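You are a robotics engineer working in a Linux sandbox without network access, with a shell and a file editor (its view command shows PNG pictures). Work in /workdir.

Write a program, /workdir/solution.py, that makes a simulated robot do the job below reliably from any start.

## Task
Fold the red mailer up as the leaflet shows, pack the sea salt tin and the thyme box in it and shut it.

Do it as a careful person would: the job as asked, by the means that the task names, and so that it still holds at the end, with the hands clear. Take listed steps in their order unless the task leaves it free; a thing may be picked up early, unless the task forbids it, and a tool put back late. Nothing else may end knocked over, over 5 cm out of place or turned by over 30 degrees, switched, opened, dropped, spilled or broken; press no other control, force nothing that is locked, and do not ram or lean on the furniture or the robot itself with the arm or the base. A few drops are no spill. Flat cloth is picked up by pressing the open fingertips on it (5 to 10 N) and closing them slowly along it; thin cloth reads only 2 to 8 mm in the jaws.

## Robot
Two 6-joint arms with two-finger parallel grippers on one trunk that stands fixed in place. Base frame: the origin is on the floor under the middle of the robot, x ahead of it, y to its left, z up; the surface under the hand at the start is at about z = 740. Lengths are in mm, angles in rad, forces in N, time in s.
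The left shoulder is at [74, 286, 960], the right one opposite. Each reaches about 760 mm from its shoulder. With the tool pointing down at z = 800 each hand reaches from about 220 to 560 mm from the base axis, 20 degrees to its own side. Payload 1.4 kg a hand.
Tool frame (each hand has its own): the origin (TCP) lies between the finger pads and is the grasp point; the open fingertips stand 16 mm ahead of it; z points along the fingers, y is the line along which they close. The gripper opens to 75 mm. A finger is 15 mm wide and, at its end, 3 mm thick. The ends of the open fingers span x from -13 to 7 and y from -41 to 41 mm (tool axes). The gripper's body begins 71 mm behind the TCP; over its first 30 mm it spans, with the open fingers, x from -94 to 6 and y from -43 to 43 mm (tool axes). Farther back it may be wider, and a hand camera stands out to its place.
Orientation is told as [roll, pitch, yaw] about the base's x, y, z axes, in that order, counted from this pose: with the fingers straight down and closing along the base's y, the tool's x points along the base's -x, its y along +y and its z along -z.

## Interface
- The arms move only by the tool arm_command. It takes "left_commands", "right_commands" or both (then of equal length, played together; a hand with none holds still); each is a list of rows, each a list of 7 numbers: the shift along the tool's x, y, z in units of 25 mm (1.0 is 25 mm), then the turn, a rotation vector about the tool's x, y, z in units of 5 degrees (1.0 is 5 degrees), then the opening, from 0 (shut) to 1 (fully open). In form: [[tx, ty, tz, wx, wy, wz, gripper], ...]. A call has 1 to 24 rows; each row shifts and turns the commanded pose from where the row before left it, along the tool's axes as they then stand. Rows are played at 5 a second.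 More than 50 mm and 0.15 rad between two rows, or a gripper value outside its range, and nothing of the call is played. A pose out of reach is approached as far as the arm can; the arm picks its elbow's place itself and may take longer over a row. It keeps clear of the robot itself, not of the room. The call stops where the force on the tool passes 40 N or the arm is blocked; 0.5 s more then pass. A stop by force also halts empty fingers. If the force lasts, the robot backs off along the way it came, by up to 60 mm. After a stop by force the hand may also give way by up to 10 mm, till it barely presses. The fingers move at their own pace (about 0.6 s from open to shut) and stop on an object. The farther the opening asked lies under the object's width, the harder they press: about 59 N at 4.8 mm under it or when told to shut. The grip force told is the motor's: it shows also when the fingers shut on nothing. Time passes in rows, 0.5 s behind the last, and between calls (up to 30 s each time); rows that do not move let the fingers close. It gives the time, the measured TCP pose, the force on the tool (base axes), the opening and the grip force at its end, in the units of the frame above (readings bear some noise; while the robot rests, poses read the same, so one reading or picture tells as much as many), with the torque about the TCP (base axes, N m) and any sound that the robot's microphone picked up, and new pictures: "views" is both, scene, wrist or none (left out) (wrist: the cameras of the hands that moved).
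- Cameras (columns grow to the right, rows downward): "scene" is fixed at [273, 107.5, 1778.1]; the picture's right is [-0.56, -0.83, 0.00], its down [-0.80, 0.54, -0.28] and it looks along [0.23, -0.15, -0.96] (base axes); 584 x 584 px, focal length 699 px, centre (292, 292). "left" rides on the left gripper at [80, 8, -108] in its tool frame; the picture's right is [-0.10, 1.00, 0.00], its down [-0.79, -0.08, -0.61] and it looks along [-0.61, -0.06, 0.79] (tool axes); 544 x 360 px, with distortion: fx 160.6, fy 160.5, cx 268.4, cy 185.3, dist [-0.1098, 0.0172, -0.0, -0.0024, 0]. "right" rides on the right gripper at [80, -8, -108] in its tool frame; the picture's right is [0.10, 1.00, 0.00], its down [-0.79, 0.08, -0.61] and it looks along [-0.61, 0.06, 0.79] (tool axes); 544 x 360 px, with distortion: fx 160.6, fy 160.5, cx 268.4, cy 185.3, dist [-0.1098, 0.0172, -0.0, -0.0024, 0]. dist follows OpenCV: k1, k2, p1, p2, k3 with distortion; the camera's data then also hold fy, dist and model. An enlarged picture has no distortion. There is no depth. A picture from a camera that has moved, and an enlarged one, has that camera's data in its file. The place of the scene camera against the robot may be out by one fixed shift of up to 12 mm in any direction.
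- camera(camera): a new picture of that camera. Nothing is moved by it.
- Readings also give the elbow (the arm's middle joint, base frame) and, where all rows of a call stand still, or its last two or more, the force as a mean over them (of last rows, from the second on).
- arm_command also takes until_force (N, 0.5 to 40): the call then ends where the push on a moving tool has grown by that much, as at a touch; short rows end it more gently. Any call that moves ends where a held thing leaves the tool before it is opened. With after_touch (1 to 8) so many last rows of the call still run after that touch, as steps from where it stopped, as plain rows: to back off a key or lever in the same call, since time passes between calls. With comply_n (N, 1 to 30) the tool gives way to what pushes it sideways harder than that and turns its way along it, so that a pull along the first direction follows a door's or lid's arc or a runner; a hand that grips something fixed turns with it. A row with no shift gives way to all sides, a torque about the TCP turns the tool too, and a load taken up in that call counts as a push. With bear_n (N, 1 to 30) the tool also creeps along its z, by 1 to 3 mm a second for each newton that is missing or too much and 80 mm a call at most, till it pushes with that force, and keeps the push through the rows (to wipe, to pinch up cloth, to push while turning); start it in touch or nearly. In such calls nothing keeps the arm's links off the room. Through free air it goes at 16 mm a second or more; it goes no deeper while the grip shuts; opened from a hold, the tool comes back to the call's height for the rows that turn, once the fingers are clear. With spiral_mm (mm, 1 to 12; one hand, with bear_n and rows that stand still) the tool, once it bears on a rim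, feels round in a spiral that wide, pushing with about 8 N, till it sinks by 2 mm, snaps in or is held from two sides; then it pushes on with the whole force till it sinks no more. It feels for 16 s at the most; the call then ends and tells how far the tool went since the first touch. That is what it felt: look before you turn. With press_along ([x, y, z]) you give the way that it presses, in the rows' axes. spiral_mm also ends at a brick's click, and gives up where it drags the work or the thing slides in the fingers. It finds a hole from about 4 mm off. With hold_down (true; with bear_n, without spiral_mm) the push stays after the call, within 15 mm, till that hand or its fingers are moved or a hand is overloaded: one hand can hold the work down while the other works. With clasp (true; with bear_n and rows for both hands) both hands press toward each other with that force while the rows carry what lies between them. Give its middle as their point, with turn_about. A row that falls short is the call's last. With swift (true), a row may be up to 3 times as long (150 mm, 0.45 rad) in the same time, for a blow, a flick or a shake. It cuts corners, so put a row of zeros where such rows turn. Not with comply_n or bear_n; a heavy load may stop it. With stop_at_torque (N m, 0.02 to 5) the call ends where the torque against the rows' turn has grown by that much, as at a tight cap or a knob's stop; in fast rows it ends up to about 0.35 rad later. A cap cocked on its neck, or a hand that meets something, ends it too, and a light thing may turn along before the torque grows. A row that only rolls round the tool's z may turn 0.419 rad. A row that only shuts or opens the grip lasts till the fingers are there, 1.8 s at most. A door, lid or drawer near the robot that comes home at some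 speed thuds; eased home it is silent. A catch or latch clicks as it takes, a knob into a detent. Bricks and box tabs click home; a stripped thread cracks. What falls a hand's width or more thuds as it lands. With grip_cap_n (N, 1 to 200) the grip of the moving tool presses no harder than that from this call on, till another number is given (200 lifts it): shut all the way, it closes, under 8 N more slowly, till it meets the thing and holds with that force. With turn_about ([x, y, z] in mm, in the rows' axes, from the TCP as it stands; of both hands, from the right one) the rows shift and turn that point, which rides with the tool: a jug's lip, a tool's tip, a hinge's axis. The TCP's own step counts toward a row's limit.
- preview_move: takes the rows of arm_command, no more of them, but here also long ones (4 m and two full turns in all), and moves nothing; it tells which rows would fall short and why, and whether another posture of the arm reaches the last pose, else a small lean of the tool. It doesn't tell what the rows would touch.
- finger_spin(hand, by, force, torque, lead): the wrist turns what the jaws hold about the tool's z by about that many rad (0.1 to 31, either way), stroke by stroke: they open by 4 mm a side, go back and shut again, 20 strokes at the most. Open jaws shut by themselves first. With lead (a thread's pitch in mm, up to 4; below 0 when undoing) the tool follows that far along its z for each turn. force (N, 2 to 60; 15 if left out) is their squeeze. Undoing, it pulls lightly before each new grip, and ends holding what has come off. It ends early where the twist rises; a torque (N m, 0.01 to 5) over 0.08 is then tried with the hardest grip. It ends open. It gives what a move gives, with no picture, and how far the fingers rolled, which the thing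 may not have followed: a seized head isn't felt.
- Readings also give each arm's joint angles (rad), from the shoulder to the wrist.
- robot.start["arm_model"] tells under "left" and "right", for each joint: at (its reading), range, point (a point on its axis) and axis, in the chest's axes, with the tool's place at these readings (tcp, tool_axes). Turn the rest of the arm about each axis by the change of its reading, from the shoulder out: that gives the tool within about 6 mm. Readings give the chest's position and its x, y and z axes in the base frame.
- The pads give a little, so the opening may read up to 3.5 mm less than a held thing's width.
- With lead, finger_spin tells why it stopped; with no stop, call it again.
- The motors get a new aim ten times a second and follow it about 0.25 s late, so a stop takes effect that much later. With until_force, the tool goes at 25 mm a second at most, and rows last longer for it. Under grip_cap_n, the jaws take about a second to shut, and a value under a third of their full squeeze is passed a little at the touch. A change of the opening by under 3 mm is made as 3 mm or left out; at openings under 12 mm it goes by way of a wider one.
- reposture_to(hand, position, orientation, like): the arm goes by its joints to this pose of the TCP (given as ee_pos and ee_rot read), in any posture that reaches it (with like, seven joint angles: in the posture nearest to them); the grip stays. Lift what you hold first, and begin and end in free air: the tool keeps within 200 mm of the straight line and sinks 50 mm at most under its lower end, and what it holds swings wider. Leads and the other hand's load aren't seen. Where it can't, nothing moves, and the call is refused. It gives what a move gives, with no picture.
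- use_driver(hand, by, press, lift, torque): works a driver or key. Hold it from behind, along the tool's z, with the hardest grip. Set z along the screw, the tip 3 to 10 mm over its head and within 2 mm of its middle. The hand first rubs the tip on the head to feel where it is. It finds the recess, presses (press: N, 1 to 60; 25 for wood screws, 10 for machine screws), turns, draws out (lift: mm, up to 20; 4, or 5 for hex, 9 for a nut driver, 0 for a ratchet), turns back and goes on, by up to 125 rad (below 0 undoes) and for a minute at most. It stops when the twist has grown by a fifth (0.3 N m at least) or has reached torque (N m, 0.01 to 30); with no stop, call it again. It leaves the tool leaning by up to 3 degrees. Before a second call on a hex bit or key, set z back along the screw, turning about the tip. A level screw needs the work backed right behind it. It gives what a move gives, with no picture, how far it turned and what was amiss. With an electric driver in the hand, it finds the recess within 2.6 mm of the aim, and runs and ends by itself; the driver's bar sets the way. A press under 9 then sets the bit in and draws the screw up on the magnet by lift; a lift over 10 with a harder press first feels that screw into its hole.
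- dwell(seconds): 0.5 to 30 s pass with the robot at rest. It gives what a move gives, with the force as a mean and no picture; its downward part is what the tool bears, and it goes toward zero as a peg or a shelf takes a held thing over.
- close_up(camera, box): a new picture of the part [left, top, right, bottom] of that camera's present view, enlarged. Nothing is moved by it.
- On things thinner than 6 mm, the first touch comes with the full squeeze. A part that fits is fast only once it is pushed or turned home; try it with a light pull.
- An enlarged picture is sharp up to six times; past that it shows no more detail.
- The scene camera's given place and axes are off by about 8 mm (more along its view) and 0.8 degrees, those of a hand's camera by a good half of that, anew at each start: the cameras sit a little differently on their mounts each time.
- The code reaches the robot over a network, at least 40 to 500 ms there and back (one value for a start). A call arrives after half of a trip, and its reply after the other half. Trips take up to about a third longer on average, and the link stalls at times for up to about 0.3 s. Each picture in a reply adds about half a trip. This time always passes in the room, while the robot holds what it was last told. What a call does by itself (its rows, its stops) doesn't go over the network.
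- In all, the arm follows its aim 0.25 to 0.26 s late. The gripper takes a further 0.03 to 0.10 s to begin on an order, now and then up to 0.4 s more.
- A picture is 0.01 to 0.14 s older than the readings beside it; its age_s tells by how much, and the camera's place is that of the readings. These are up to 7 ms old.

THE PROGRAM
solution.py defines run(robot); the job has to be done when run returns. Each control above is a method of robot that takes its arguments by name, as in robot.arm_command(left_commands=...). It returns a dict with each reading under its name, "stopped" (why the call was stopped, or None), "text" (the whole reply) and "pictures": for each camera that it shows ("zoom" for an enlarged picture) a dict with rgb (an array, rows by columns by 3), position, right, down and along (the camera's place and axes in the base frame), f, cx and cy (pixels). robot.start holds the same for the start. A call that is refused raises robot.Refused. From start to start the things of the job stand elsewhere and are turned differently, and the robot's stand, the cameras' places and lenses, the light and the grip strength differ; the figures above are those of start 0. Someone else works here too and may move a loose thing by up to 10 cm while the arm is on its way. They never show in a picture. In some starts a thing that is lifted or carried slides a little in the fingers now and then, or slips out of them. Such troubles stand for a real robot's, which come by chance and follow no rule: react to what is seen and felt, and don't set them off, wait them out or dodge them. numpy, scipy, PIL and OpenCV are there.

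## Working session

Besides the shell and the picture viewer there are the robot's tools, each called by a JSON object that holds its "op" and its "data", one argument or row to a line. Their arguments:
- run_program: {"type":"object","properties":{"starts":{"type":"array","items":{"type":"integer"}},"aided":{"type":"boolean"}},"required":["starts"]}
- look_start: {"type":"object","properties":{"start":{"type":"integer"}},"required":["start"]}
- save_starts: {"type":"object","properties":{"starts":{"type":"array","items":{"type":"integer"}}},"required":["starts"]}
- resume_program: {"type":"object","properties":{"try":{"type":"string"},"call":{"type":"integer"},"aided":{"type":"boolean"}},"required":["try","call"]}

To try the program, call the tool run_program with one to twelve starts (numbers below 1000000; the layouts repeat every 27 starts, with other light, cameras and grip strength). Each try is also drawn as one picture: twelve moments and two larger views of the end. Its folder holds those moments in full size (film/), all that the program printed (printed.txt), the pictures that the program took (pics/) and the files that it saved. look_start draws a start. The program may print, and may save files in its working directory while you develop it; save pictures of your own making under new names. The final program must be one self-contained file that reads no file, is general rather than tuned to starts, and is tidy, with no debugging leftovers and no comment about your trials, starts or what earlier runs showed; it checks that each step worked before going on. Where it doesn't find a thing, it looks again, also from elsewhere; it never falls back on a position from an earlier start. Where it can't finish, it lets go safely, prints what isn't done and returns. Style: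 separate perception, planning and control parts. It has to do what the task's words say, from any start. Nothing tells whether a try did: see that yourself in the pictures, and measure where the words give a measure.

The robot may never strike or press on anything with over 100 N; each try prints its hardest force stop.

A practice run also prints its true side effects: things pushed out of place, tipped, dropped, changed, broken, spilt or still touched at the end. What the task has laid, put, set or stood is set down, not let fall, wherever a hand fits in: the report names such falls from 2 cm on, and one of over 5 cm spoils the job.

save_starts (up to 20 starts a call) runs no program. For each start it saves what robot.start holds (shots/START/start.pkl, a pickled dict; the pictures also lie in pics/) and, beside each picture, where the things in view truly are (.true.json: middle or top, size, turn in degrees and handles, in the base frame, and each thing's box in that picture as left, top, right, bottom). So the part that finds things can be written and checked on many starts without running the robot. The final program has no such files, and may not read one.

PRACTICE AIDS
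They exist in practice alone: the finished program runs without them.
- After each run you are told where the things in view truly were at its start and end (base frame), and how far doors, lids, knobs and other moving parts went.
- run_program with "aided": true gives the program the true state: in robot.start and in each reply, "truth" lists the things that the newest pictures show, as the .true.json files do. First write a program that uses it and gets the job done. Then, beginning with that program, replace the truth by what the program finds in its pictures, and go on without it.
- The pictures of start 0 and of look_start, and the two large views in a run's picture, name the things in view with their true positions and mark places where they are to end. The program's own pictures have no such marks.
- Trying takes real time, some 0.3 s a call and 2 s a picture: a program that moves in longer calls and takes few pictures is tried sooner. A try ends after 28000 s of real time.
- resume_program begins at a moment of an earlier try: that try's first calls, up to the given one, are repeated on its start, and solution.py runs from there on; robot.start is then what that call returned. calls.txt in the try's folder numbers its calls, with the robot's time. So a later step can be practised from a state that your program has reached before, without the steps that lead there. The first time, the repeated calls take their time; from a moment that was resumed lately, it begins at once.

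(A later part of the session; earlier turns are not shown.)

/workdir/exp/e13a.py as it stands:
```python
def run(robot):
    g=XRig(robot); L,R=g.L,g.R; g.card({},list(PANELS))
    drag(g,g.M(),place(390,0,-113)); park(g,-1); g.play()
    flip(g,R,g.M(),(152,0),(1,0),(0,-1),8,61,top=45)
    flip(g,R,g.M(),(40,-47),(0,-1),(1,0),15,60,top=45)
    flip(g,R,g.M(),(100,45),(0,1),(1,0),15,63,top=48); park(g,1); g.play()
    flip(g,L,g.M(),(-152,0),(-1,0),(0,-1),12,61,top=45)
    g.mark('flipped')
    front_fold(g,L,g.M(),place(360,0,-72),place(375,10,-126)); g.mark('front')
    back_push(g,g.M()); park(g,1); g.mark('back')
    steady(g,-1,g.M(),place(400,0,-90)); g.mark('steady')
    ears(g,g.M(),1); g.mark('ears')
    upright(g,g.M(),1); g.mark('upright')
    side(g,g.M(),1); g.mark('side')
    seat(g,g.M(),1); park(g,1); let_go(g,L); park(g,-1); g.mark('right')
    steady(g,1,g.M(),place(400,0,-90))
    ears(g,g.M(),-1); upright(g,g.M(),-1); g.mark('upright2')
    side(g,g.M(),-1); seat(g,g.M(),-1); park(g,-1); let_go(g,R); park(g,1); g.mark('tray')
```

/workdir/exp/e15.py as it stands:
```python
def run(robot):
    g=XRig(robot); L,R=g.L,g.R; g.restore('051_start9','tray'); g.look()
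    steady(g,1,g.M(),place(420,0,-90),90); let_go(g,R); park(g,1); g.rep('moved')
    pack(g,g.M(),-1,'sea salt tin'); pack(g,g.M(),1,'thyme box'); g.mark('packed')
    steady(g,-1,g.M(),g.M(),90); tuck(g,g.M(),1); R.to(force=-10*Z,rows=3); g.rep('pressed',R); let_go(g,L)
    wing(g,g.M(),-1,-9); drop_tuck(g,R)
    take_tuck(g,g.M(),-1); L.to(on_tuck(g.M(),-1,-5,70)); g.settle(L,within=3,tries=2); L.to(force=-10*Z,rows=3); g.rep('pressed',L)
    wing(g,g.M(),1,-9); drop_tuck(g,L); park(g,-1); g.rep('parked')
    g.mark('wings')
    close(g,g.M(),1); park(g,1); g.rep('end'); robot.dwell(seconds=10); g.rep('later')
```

{"op": "run_program", "data": {
  "starts": [5,13,16,23,47],
  "aided": true
}}

```text
start 5: the program ran to its end; ended at 97 s after 62 calls; force stops 0; side effects: none; picture: runs/058_start5/film.png
truly, at the start (base frame, mm): red mailer middle [507.0, 4.0, 741.0], turned 83.0 degrees; sea salt tin middle [290.0, 331.0, 749.0], turned 61.0 degrees; red mailer inside top [503.0, 4.0, 743.0], turned 83.0 degrees; thyme box middle [461.0, -302.0, 749.0], turned -6.0 degrees; red mailer right lid wing middle [355.0, 122.0, 741.0], turned to 0.0 degrees (shut 90.0, open 0.0); red mailer tuck flap middle [266.0, 33.0, 741.0], turned to -0.0 degrees (shut 90.0, open 0.0); red mailer lid middle [343.0, 23.0, 741.0], turned to -0.0 degrees (shut 90.0, open 0.0); grooved side middle [290.0, -455.0, 764.0], turned 90.0 degrees; red mailer right back ear middle [438.0, 121.0, 741.0], turned to 0.0 degrees (shut 90.0, open 0.0); grooved side middle [360.0, -455.0, 764.0], turned -90.0 degrees; red mailer back wall middle [424.0, 14.0, 741.0], turned to -0.0 degrees (shut 90.0, open 0.0); red mailer left lid wing middle [332.0, -75.0,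 741.0], turned to 0.0 degrees (shut 90.0, open 0.0); red mailer right outer wall middle [521.0, 122.0, 741.0], turned to -0.0 degrees (shut 90.0, open 0.0); red mailer right wall top middle [525.0, 156.0, 741.0], turned to 0.0 degrees (shut 90.0, open 0.0); carved tile middle [450.0, -440.0, 748.0], turned -96.0 degrees; red mailer right inner wall middle [529.0, 189.0, 741.0], turned to 0.0 degrees (shut 90.0, open 0.0)
truly, at the end (base frame, mm): red mailer middle [507.0, 4.0, 741.0], turned 83.0 degrees; sea salt tin middle [290.0, 331.0, 749.0], turned 61.0 degrees; red mailer inside top [503.0, 4.0, 743.0], turned 83.0 degrees; thyme box middle [461.0, -302.0, 749.0], turned -6.0 degrees; grooved side middle [360.0, -455.0, 764.0], turned -90.0 degrees; grooved side middle [290.0, -455.0, 764.0], turned 90.0 degrees; carved tile middle [450.0, -440.0, 748.0], turned -96.0 degrees; carved tile middle [450.0, -520.0, 748.0], turned -86.0 degrees; carved tile middle [530.0, -480.0, 748.0], turned -88.0 degrees; bamboo tray middle [399.0, 630.0, 750.0], turned -90.0 degrees; marble mold base middle [420.0, -710.0, 758.0], turned -90.0 degrees; red mailer left inner wall middle [485.0, -181.0, 742.0], turned to -0.0 degrees (shut 90.0, open 0.0); red mailer right lid wing middle [355.0, 122.0, 742.0], turned to 0.0 degrees (shut 90.0, open 0.0); red mailer right inner wall middle [529.0, 189.0, 741.0], turned to -0.0 degrees (shut 90.0, open 0.0); red mailer left wall top middle [489.0, -148.0, 742.0], turned to -0.0 degrees (shut 90.0, open 0.0); red mailer right back ear middle [438.0, 121.0, 742.0], turned to 0.0 degrees (shut 90.0, open 0.0)
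truly, parts that move: red mailer right lid wing turns from 90 (shut) to 0 (open) degrees: 0 at the start, 0 to 0 on the way, 0 at the end; red mailer tuck flap turns from 90 (shut) to 0 (open) degrees: -0 at the start, -0 to -0 on the way, -0 at the end; red mailer lid turns from 90 (shut) to 0 (open) degrees: -0 at the start, -0 to -0 on the way, -0 at the end; red mailer right back ear turns from 90 (shut) to 0 (open) degrees: 0 at the start, 0 to 0 on the way, 0 at the end; red mailer back wall turns from 90 (shut) to 0 (open) degrees: -0 at the start, -0 to -0 on the way, 0 at the end; red mailer left lid wing turns from 90 (shut) to 0 (open) degrees: 0 at the start, 0 to 0 on the way, 0 at the end; red mailer right outer wall turns from 90 (shut) to 0 (open) degrees: -0 at the start, -0 to -0 on the way, 0 at the end; red mailer right wall top turns from 90 (shut) to 0 (open) degrees: 0 at the start, 0 to 0 on the way, -0 at the end
[502, 18, 84] [502, 0, 83] [507.0, 4.0, 741.0] 83.0 0.95
touch [-1.2 -0.1  2.5  0.1]
touch [-1.  -0.2  1.8 -0.2]

start 13: the program ran to its end; ended at 96 s after 61 calls; force stops 0; side effects: none; picture: runs/058_start13/film.png
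truly, at the start (base frame, mm): red mailer middle [414.0, -38.0, 741.0], turned -59.0 degrees; sea salt tin middle [662.0, 226.0, 749.0], turned 129.0 degrees; red mailer inside top [418.0, -36.0, 743.0], turned -59.0 degrees; thyme box middle [504.0, -331.0, 749.0], turned -157.0 degrees; grooved side middle [390.0, -555.0, 764.0], turned 90.0 degrees; grooved side middle [460.0, -555.0, 764.0], turned -90.0 degrees; bamboo tray middle [499.0, 530.0, 750.0], turned -90.0 degrees; red mailer left inner wall middle [319.0, 122.0, 741.0], turned to 0.0 degrees (shut 90.0, open 0.0); carved tile middle [550.0, -540.0, 748.0], turned -96.0 degrees; red mailer left wall top middle [336.0, 94.0, 741.0], turned to 0.0 degrees (shut 90.0, open 0.0); carved tile middle [550.0, -620.0, 748.0], turned -86.0 degrees; red mailer right front ear middle [400.0, -172.0, 741.0], turned to -0.0 degrees (shut 90.0, open 0.0); red mailer left back ear middle [429.0, 97.0, 741.0], turned to 0.0 degrees (shut 90.0, open 0.0); red mailer left outer wall middle [353.0, 65.0, 741.0], turned to -0.0 degrees (shut 90.0, open 0.0); red mailer left lid wing middle [505.0, 132.0, 741.0], turned to 0.0 degrees (shut 90.0, open 0.0)
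truly, at the end (base frame, mm): red mailer middle [414.0, -38.0, 741.0], turned -59.0 degrees; sea salt tin middle [662.0, 226.0, 749.0], turned 129.0 degrees; red mailer inside top [418.0, -36.0, 743.0], turned -59.0 degrees; thyme box middle [504.0, -331.0, 749.0], turned -157.0 degrees; grooved side middle [390.0, -555.0, 764.0], turned 90.0 degrees; grooved side middle [460.0, -555.0, 764.0], turned -90.0 degrees; bamboo tray middle [499.0, 530.0, 750.0], turned -90.0 degrees; carved tile middle [550.0, -540.0, 748.0], turned -96.0 degrees; red mailer right front ear middle [400.0, -172.0, 742.0], turned to 0.0 degrees (shut 90.0, open 0.0); carved tile middle [550.0, -620.0, 748.0], turned -86.0 degrees; red mailer right inner wall middle [510.0, -197.0, 742.0], turned to -0.0 degrees (shut 90.0, open 0.0); red mailer right wall top middle [493.0, -169.0, 742.0], turned to -0.0 degrees (shut 90.0, open 0.0); carved tile middle [630.0, -580.0, 748.0], turned -88.0 degrees; red mailer left inner wall middle [319.0, 122.0, 742.0], turned to -0.0 degrees (shut 90.0, open 0.0); red mailer right outer wall middle [475.0, -140.0, 742.0], turned to 0.0 degrees (shut 90.0, open 0.0); red mailer left wall top middle [336.0, 94.0, 742.0], turned to -0.0 degrees (shut 90.0, open 0.0)
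truly, parts that move: red mailer left inner wall turns from 90 (shut) to 0 (open) degrees: 0 at the start, 0 to 0 on the way, -0 at the end; red mailer left wall top turns from 90 (shut) to 0 (open) degrees: 0 at the start, 0 to 0 on the way, -0 at the end; red mailer right front ear turns from 90 (shut) to 0 (open) degrees: -0 at the start, -0 to -0 on the way, 0 at the end; red mailer left back ear turns from 90 (shut) to 0 (open) degrees: 0 at the start, 0 to 0 on the way, 0 at the end; red mailer left outer wall turns from 90 (shut) to 0 (open) degrees: -0 at the start, -0 to -0 on the way, 0 at the end; red mailer left lid wing turns from 90 (shut) to 0 (open) degrees: 0 at the start, 0 to 0 on the way, 0 at the end; red mailer right inner wall turns from 90 (shut) to 0 (open) degrees: 0 at the start, 0 to 0 on the way, -0 at the end; red mailer right wall top turns from 90 (shut) to 0 (open) degrees: 0 at the start, 0 to 0 on the way, -0 at the end
[412, -42, -60] [395, -39, -59] [414.0, -38.0, 741.0] -59.0 0.86
touch [-1.4 -0.7  0.8 -0.8]
touch [-0.6  0.2  1.4  0.1]

start 16: the program ran to its end; ended at 100 s after 67 calls; force stops 0; side effects: none; picture: runs/058_start16/film.png
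truly, at the start (base frame, mm): red mailer middle [488.0, -40.0, 741.0], turned -78.0 degrees; sea salt tin middle [743.0, 226.0, 749.0], turned 4.0 degrees; red mailer inside top [492.0, -39.0, 743.0], turned -78.0 degrees; thyme box middle [472.0, -283.0, 749.0], turned -21.0 degrees; grooved side middle [439.0, -605.0, 764.0], turned 90.0 degrees; grooved side middle [510.0, -605.0, 764.0], turned -90.0 degrees; bamboo tray middle [550.0, 480.0, 750.0], turned -90.0 degrees; red mailer left inner wall middle [450.0, 142.0, 741.0], turned to 0.0 degrees (shut 90.0, open 0.0); red mailer right front ear middle [430.0, -162.0, 741.0], turned to -0.0 degrees (shut 90.0, open 0.0); carved tile middle [599.0, -590.0, 748.0], turned -96.0 degrees; red mailer right inner wall middle [526.0, -222.0, 741.0], turned to 0.0 degrees (shut 90.0, open 0.0); red mailer left wall top middle [457.0, 110.0, 741.0], turned to 0.0 degrees (shut 90.0, open 0.0)
truly, at the end (base frame, mm): red mailer middle [479.0, -34.0, 741.0], turned -79.0 degrees; sea salt tin middle [743.0, 226.0, 749.0], turned 4.0 degrees; red mailer inside top [482.0, -33.0, 743.0], turned -79.0 degrees; thyme box middle [472.0, -283.0, 749.0], turned -21.0 degrees; grooved side middle [439.0, -605.0, 764.0], turned 90.0 degrees; grooved side middle [510.0, -605.0, 764.0], turned -90.0 degrees; bamboo tray middle [550.0, 480.0, 750.0], turned -90.0 degrees; red mailer right inner wall middle [516.0, -216.0, 742.0], turned to 0.0 degrees (shut 90.0, open 0.0); red mailer right front ear middle [420.0, -156.0, 742.0], turned to 0.0 degrees (shut 90.0, open 0.0); carved tile middle [599.0, -590.0, 748.0], turned -96.0 degrees; red mailer left inner wall middle [441.0, 148.0, 742.0], turned to 0.0 degrees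 (shut 90.0, open 0.0); red mailer right wall top middle [509.0, -184.0, 742.0], turned to 0.0 degrees (shut 90.0, open 0.0); red mailer right outer wall middle [502.0, -151.0, 742.0], turned to 0.0 degrees (shut 90.0, open 0.0); red mailer left wall top middle [448.0, 116.0, 742.0], turned to -0.0 degrees (shut 90.0, open 0.0); carved tile middle [599.0, -670.0, 748.0], turned -86.0 degrees; red mailer left outer wall middle [455.0, 83.0, 742.0], turned to 0.0 degrees (shut 90.0, open 0.0)
truly, parts that move: red mailer left inner wall turns from 90 (shut) to 0 (open) degrees: 0 at the start, 0 to 0 on the way, 0 at the end; red mailer right front ear turns from 90 (shut) to 0 (open) degrees: -0 at the start, -0 to -0 on the way, 0 at the end; red mailer right inner wall turns from 90 (shut) to 0 (open) degrees: 0 at the start, 0 to 0 on the way, 0 at the end; red mailer left wall top turns from 90 (shut) to 0 (open) degrees: 0 at the start, 0 to 0 on the way, -0 at the end; red mailer right wall top turns from 90 (shut) to 0 (open) degrees: 0 at the start, 0 to 0 on the way, 0 at the end; red mailer right outer wall turns from 90 (shut) to 0 (open) degrees: -0 at the start, -0 to -0 on the way, 0 at the end; red mailer front wall turns from 90 (shut) to 0 (open) degrees: 0 at the start, 0 to 0 on the way, 0 at the end; red mailer left front ear turns from 90 (shut) to 0 (open) degrees: -0 at the start, -0 to -0 on the way, 0 at the end
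[490, -48, -78] [491, -40, -78] [488.0, -40.0, 741.0] -78.0 0.94
touch [0.6 1.1 2.7 1.3]
touch [-0.   0.5  2.   0.4]

start 23: the program ran to its end; ended at 95 s after 66 calls; force stops 0; side effects: none; picture: runs/058_start23/film.png
truly, at the start (base frame, mm): red mailer middle [368.0, -76.0, 741.0], turned -98.0 degrees; sea salt tin middle [533.0, 154.0, 749.0], turned -153.0 degrees; red mailer inside top [372.0, -77.0, 743.0], turned -98.0 degrees; thyme box middle [419.0, -373.0, 749.0], turned 79.0 degrees; grooved side middle [339.0, -605.0, 764.0], turned 90.0 degrees; bamboo tray middle [450.0, 480.0, 750.0], turned -90.0 degrees; grooved side middle [410.0, -605.0, 764.0], turned -90.0 degrees; carved tile middle [499.0, -590.0, 748.0], turned -96.0 degrees; carved tile middle [499.0, -670.0, 748.0], turned -86.0 degrees; carved tile middle [579.0, -630.0, 748.0], turned -88.0 degrees; red mailer right inner wall middle [342.0, -260.0, 741.0], turned to 0.0 degrees (shut 90.0, open 0.0); marble mold base middle [470.0, -860.0, 758.0], turned -90.0 degrees; red mailer left inner wall middle [394.0, 108.0, 741.0], turned to 0.0 degrees (shut 90.0, open 0.0); red mailer right wall top middle [347.0, -227.0, 741.0], turned to 0.0 degrees (shut 90.0, open 0.0); red mailer left wall top middle [390.0, 75.0, 741.0], turned to 0.0 degrees (shut 90.0, open 0.0); red mailer right outer wall middle [352.0, -194.0, 741.0], turned to -0.0 degrees (shut 90.0, open 0.0)
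truly, at the end (base frame, mm): red mailer middle [368.0, -76.0, 741.0], turned -98.0 degrees; sea salt tin middle [533.0, 154.0, 749.0], turned -153.0 degrees; red mailer inside top [372.0, -77.0, 743.0], turned -98.0 degrees; thyme box middle [419.0, -373.0, 749.0], turned 79.0 degrees; grooved side middle [339.0, -605.0, 764.0], turned 90.0 degrees; bamboo tray middle [450.0, 480.0, 750.0], turned -90.0 degrees; grooved side middle [410.0, -605.0, 764.0], turned -90.0 degrees; red mailer right inner wall middle [342.0, -260.0, 742.0], turned to -0.0 degrees (shut 90.0, open 0.0); red mailer right wall top middle [347.0, -227.0, 742.0], turned to -0.0 degrees (shut 90.0, open 0.0); carved tile middle [499.0, -590.0, 748.0], turned -96.0 degrees; red mailer right outer wall middle [352.0, -194.0, 742.0], turned to 0.0 degrees (shut 90.0, open 0.0); red mailer right back ear middle [434.0, -194.0, 742.0], turned to 0.0 degrees (shut 90.0, open 0.0); red mailer right front ear middle [273.0, -172.0, 742.0], turned to 0.0 degrees (shut 90.0, open 0.0); carved tile middle [499.0, -670.0, 748.0], turned -86.0 degrees; red mailer right lid wing middle [518.0, -197.0, 741.0], turned to 0.0 degrees (shut 90.0, open 0.0); carved tile middle [579.0, -630.0, 748.0], turned -88.0 degrees
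truly, parts that move: red mailer right inner wall turns from 90 (shut) to 0 (open) degrees: 0 at the start, 0 to 0 on the way, -0 at the end; red mailer left inner wall turns from 90 (shut) to 0 (open) degrees: 0 at the start, 0 to 0 on the way, -0 at the end; red mailer right wall top turns from 90 (shut) to 0 (open) degrees: 0 at the start, 0 to 0 on the way, -0 at the end; red mailer left wall top turns from 90 (shut) to 0 (open) degrees: 0 at the start, 0 to 0 on the way, -0 at the end; red mailer right outer wall turns from 90 (shut) to 0 (open) degrees: -0 at the start, -0 to -0 on the way, 0 at the end; red mailer right back ear turns from 90 (shut) to 0 (open) degrees: 0 at the start, 0 to 0 on the way, 0 at the end; red mailer right front ear turns from 90 (shut) to 0 (open) degrees: -0 at the start, -0 to -0 on the way, 0 at the end; red mailer right lid wing turns from 90 (shut) to 0 (open) degrees: 0 at the start, 0 to 0 on the way, 0 at the end
[382, -96, -98] [368, -76, -98] [368.0, -76.0, 741.0] -98.0 0.93
touch [0.3 1.3 3.5 1.4]
touch [0.3 0.4 1.3 0.3]

start 47: the program crashed; ended at 68 s after 49 calls; force stops 0; side effects: none; picture: runs/058_start47/film.png
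truly, at the start (base frame, mm): red mailer middle [374.0, -174.0, 741.0], turned 34.0 degrees; sea salt tin middle [592.0, 112.0, 749.0], turned 168.0 degrees; red mailer inside top [372.0, -171.0, 743.0], turned 34.0 degrees; thyme box middle [488.0, -400.0, 749.0], turned 105.0 degrees; grooved side middle [339.0, -655.0, 764.0], turned 90.0 degrees; grooved side middle [410.0, -655.0, 764.0], turned -90.0 degrees; bamboo tray middle [450.0, 430.0, 750.0], turned -90.0 degrees; carved tile middle [499.0, -640.0, 748.0], turned -96.0 degrees; carved tile middle [499.0, -720.0, 748.0], turned -86.0 degrees; red mailer left front ear middle [330.0, -302.0, 741.0], turned to -0.0 degrees (shut 90.0, open 0.0); red mailer left inner wall middle [220.0, -279.0, 741.0], turned to -0.0 degrees (shut 90.0, open 0.0); red mailer left wall top middle [247.0, -260.0, 741.0], turned to -0.0 degrees (shut 90.0, open 0.0); carved tile middle [579.0, -680.0, 748.0], turned -88.0 degrees; red mailer left outer wall middle [275.0, -241.0, 741.0], turned to -0.0 degrees (shut 90.0, open 0.0); red mailer tuck flap middle [238.0, 26.0, 741.0], turned to -0.0 degrees (shut 90.0, open 0.0); red mailer right lid wing middle [364.0, 18.0, 741.0], turned to 0.0 degrees (shut 90.0, open 0.0)
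truly, at the end (base frame, mm): red mailer middle [374.0, -174.0, 741.0], turned 34.0 degrees; sea salt tin middle [592.0, 112.0, 749.0], turned 168.0 degrees; red mailer inside top [372.0, -171.0, 743.0], turned 34.0 degrees; thyme box middle [488.0, -400.0, 749.0], turned 105.0 degrees; red mailer back wall middle [327.0, -106.0, 741.0], turned to -0.0 degrees (shut 90.0, open 0.0); red mailer left back ear middle [239.0, -167.0, 741.0], turned to 0.0 degrees (shut 90.0, open 0.0); red mailer right back ear middle [417.0, -46.0, 741.0], turned to 0.0 degrees (shut 90.0, open 0.0); red mailer front wall middle [420.0, -243.0, 741.0], turned to -0.0 degrees (shut 90.0, open 0.0); red mailer left outer wall middle [275.0, -241.0, 741.0], turned to -0.0 degrees (shut 90.0, open 0.0); red mailer lid middle [282.0, -38.0, 741.0], turned to -0.0 degrees (shut 90.0, open 0.0); red mailer right outer wall middle [472.0, -108.0, 741.0], turned to -0.0 degrees (shut 90.0, open 0.0); red mailer left wall top middle [247.0, -260.0, 741.0], turned to -0.0 degrees (shut 90.0, open 0.0); red mailer left lid wing middle [199.0, -94.0, 741.0], turned to -0.0 degrees (shut 90.0, open 0.0); red mailer left front ear middle [330.0, -302.0, 741.0], turned to -0.0 degrees (shut 90.0, open 0.0); red mailer right wall top middle [500.0, -88.0, 741.0], turned to 0.0 degrees (shut 90.0, open 0.0); red mailer right front ear middle [509.0, -181.0, 741.0], turned to -0.0 degrees (shut 90.0, open 0.0)
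truly, parts that move: red mailer left front ear turns from 90 (shut) to 0 (open) degrees: -0 at the start, -0 to -0 on the way, -0 at the end; red mailer left inner wall turns from 90 (shut) to 0 (open) degrees: -0 at the start, -0 to -0 on the way, -0 at the end; red mailer left wall top turns from 90 (shut) to 0 (open) degrees: -0 at the start, -0 to -0 on the way, -0 at the end; red mailer left outer wall turns from 90 (shut) to 0 (open) degrees: -0 at the start, -0 to -0 on the way, -0 at the end; red mailer tuck flap turns from 90 (shut) to 0 (open) degrees: -0 at the start, -0 to -0 on the way, -0 at the end; red mailer right lid wing turns from 90 (shut) to 0 (open) degrees: 0 at the start, 0 to 0 on the way, 0 at the end; red mailer front wall turns from 90 (shut) to 0 (open) degrees: -0 at the start, -0 to -0 on the way, -0 at the end; red mailer left back ear turns from 90 (shut) to 0 (open) degrees: 0 at the start, 0 to 0 on the way, 0 at the end
[376, -168, 34] [369, -172, 34] [374.0, -174.0, 741.0] 34.0 0.86
Traceback (most recent call last):
  File "solution.py", line 766, in run
    T=place(r['x'],r['y'],-90)@tilted(s,20,-20,3,10,0,-90); a.to(up(60,T),0); a.to(up(8,T)); g.settle(a); a.to(T,step=3); z=[]
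                                                                                             ~~~~~~~~^^^
  File "solution.py", line 694, in settle
    self.play()
    ~~~~~~~~~^^
  File "solution.py", line 678, in play
    raise Blocked(stop)
<run_path>.Blocked: a pose was out of reach
```

```bash
cd /workdir; ls; wc -l src/*.py exp/ops*.py exp/e13a.py exp/e15.py exp/base2.py dev/*.py off/*.py
```

```text
dev
dry.sh
exp
marks.sh
mk.sh
mont.py
off
pics
runs
shots
solution.py
src
src_old
start0
   96 src/arm.py
   89 src/blank.py
  155 src/ctl.py
   45 src/eyes.py
  137 src/kin.py
   20 src/plan.py
  202 src/see.py
   72 exp/ops1.py
  104 exp/ops2.py
   56 exp/ops3.py
   18 exp/e13a.py
   10 exp/e15.py
   64 exp/base2.py
   25 dev/d1.py
   91 off/chk.py
   10 off/crops.py
   48 off/dry.py
   14 off/fr.py
    7 off/fr2.py
    9 off/fr3.py
   19 off/lib.py
   62 off/opt.py
   10 off/ortho.py
   11 off/t1.py
   22 off/t10.py
   30 off/t11.py
   11 off/t2.py
   10 off/t3.py
   20 off/t4.py
    4 off/t5.py
   15 off/t6.py
   17 off/t7.py
   11 off/t8.py
   20 off/t9.py
   18 off/things.py
 1552 total
```

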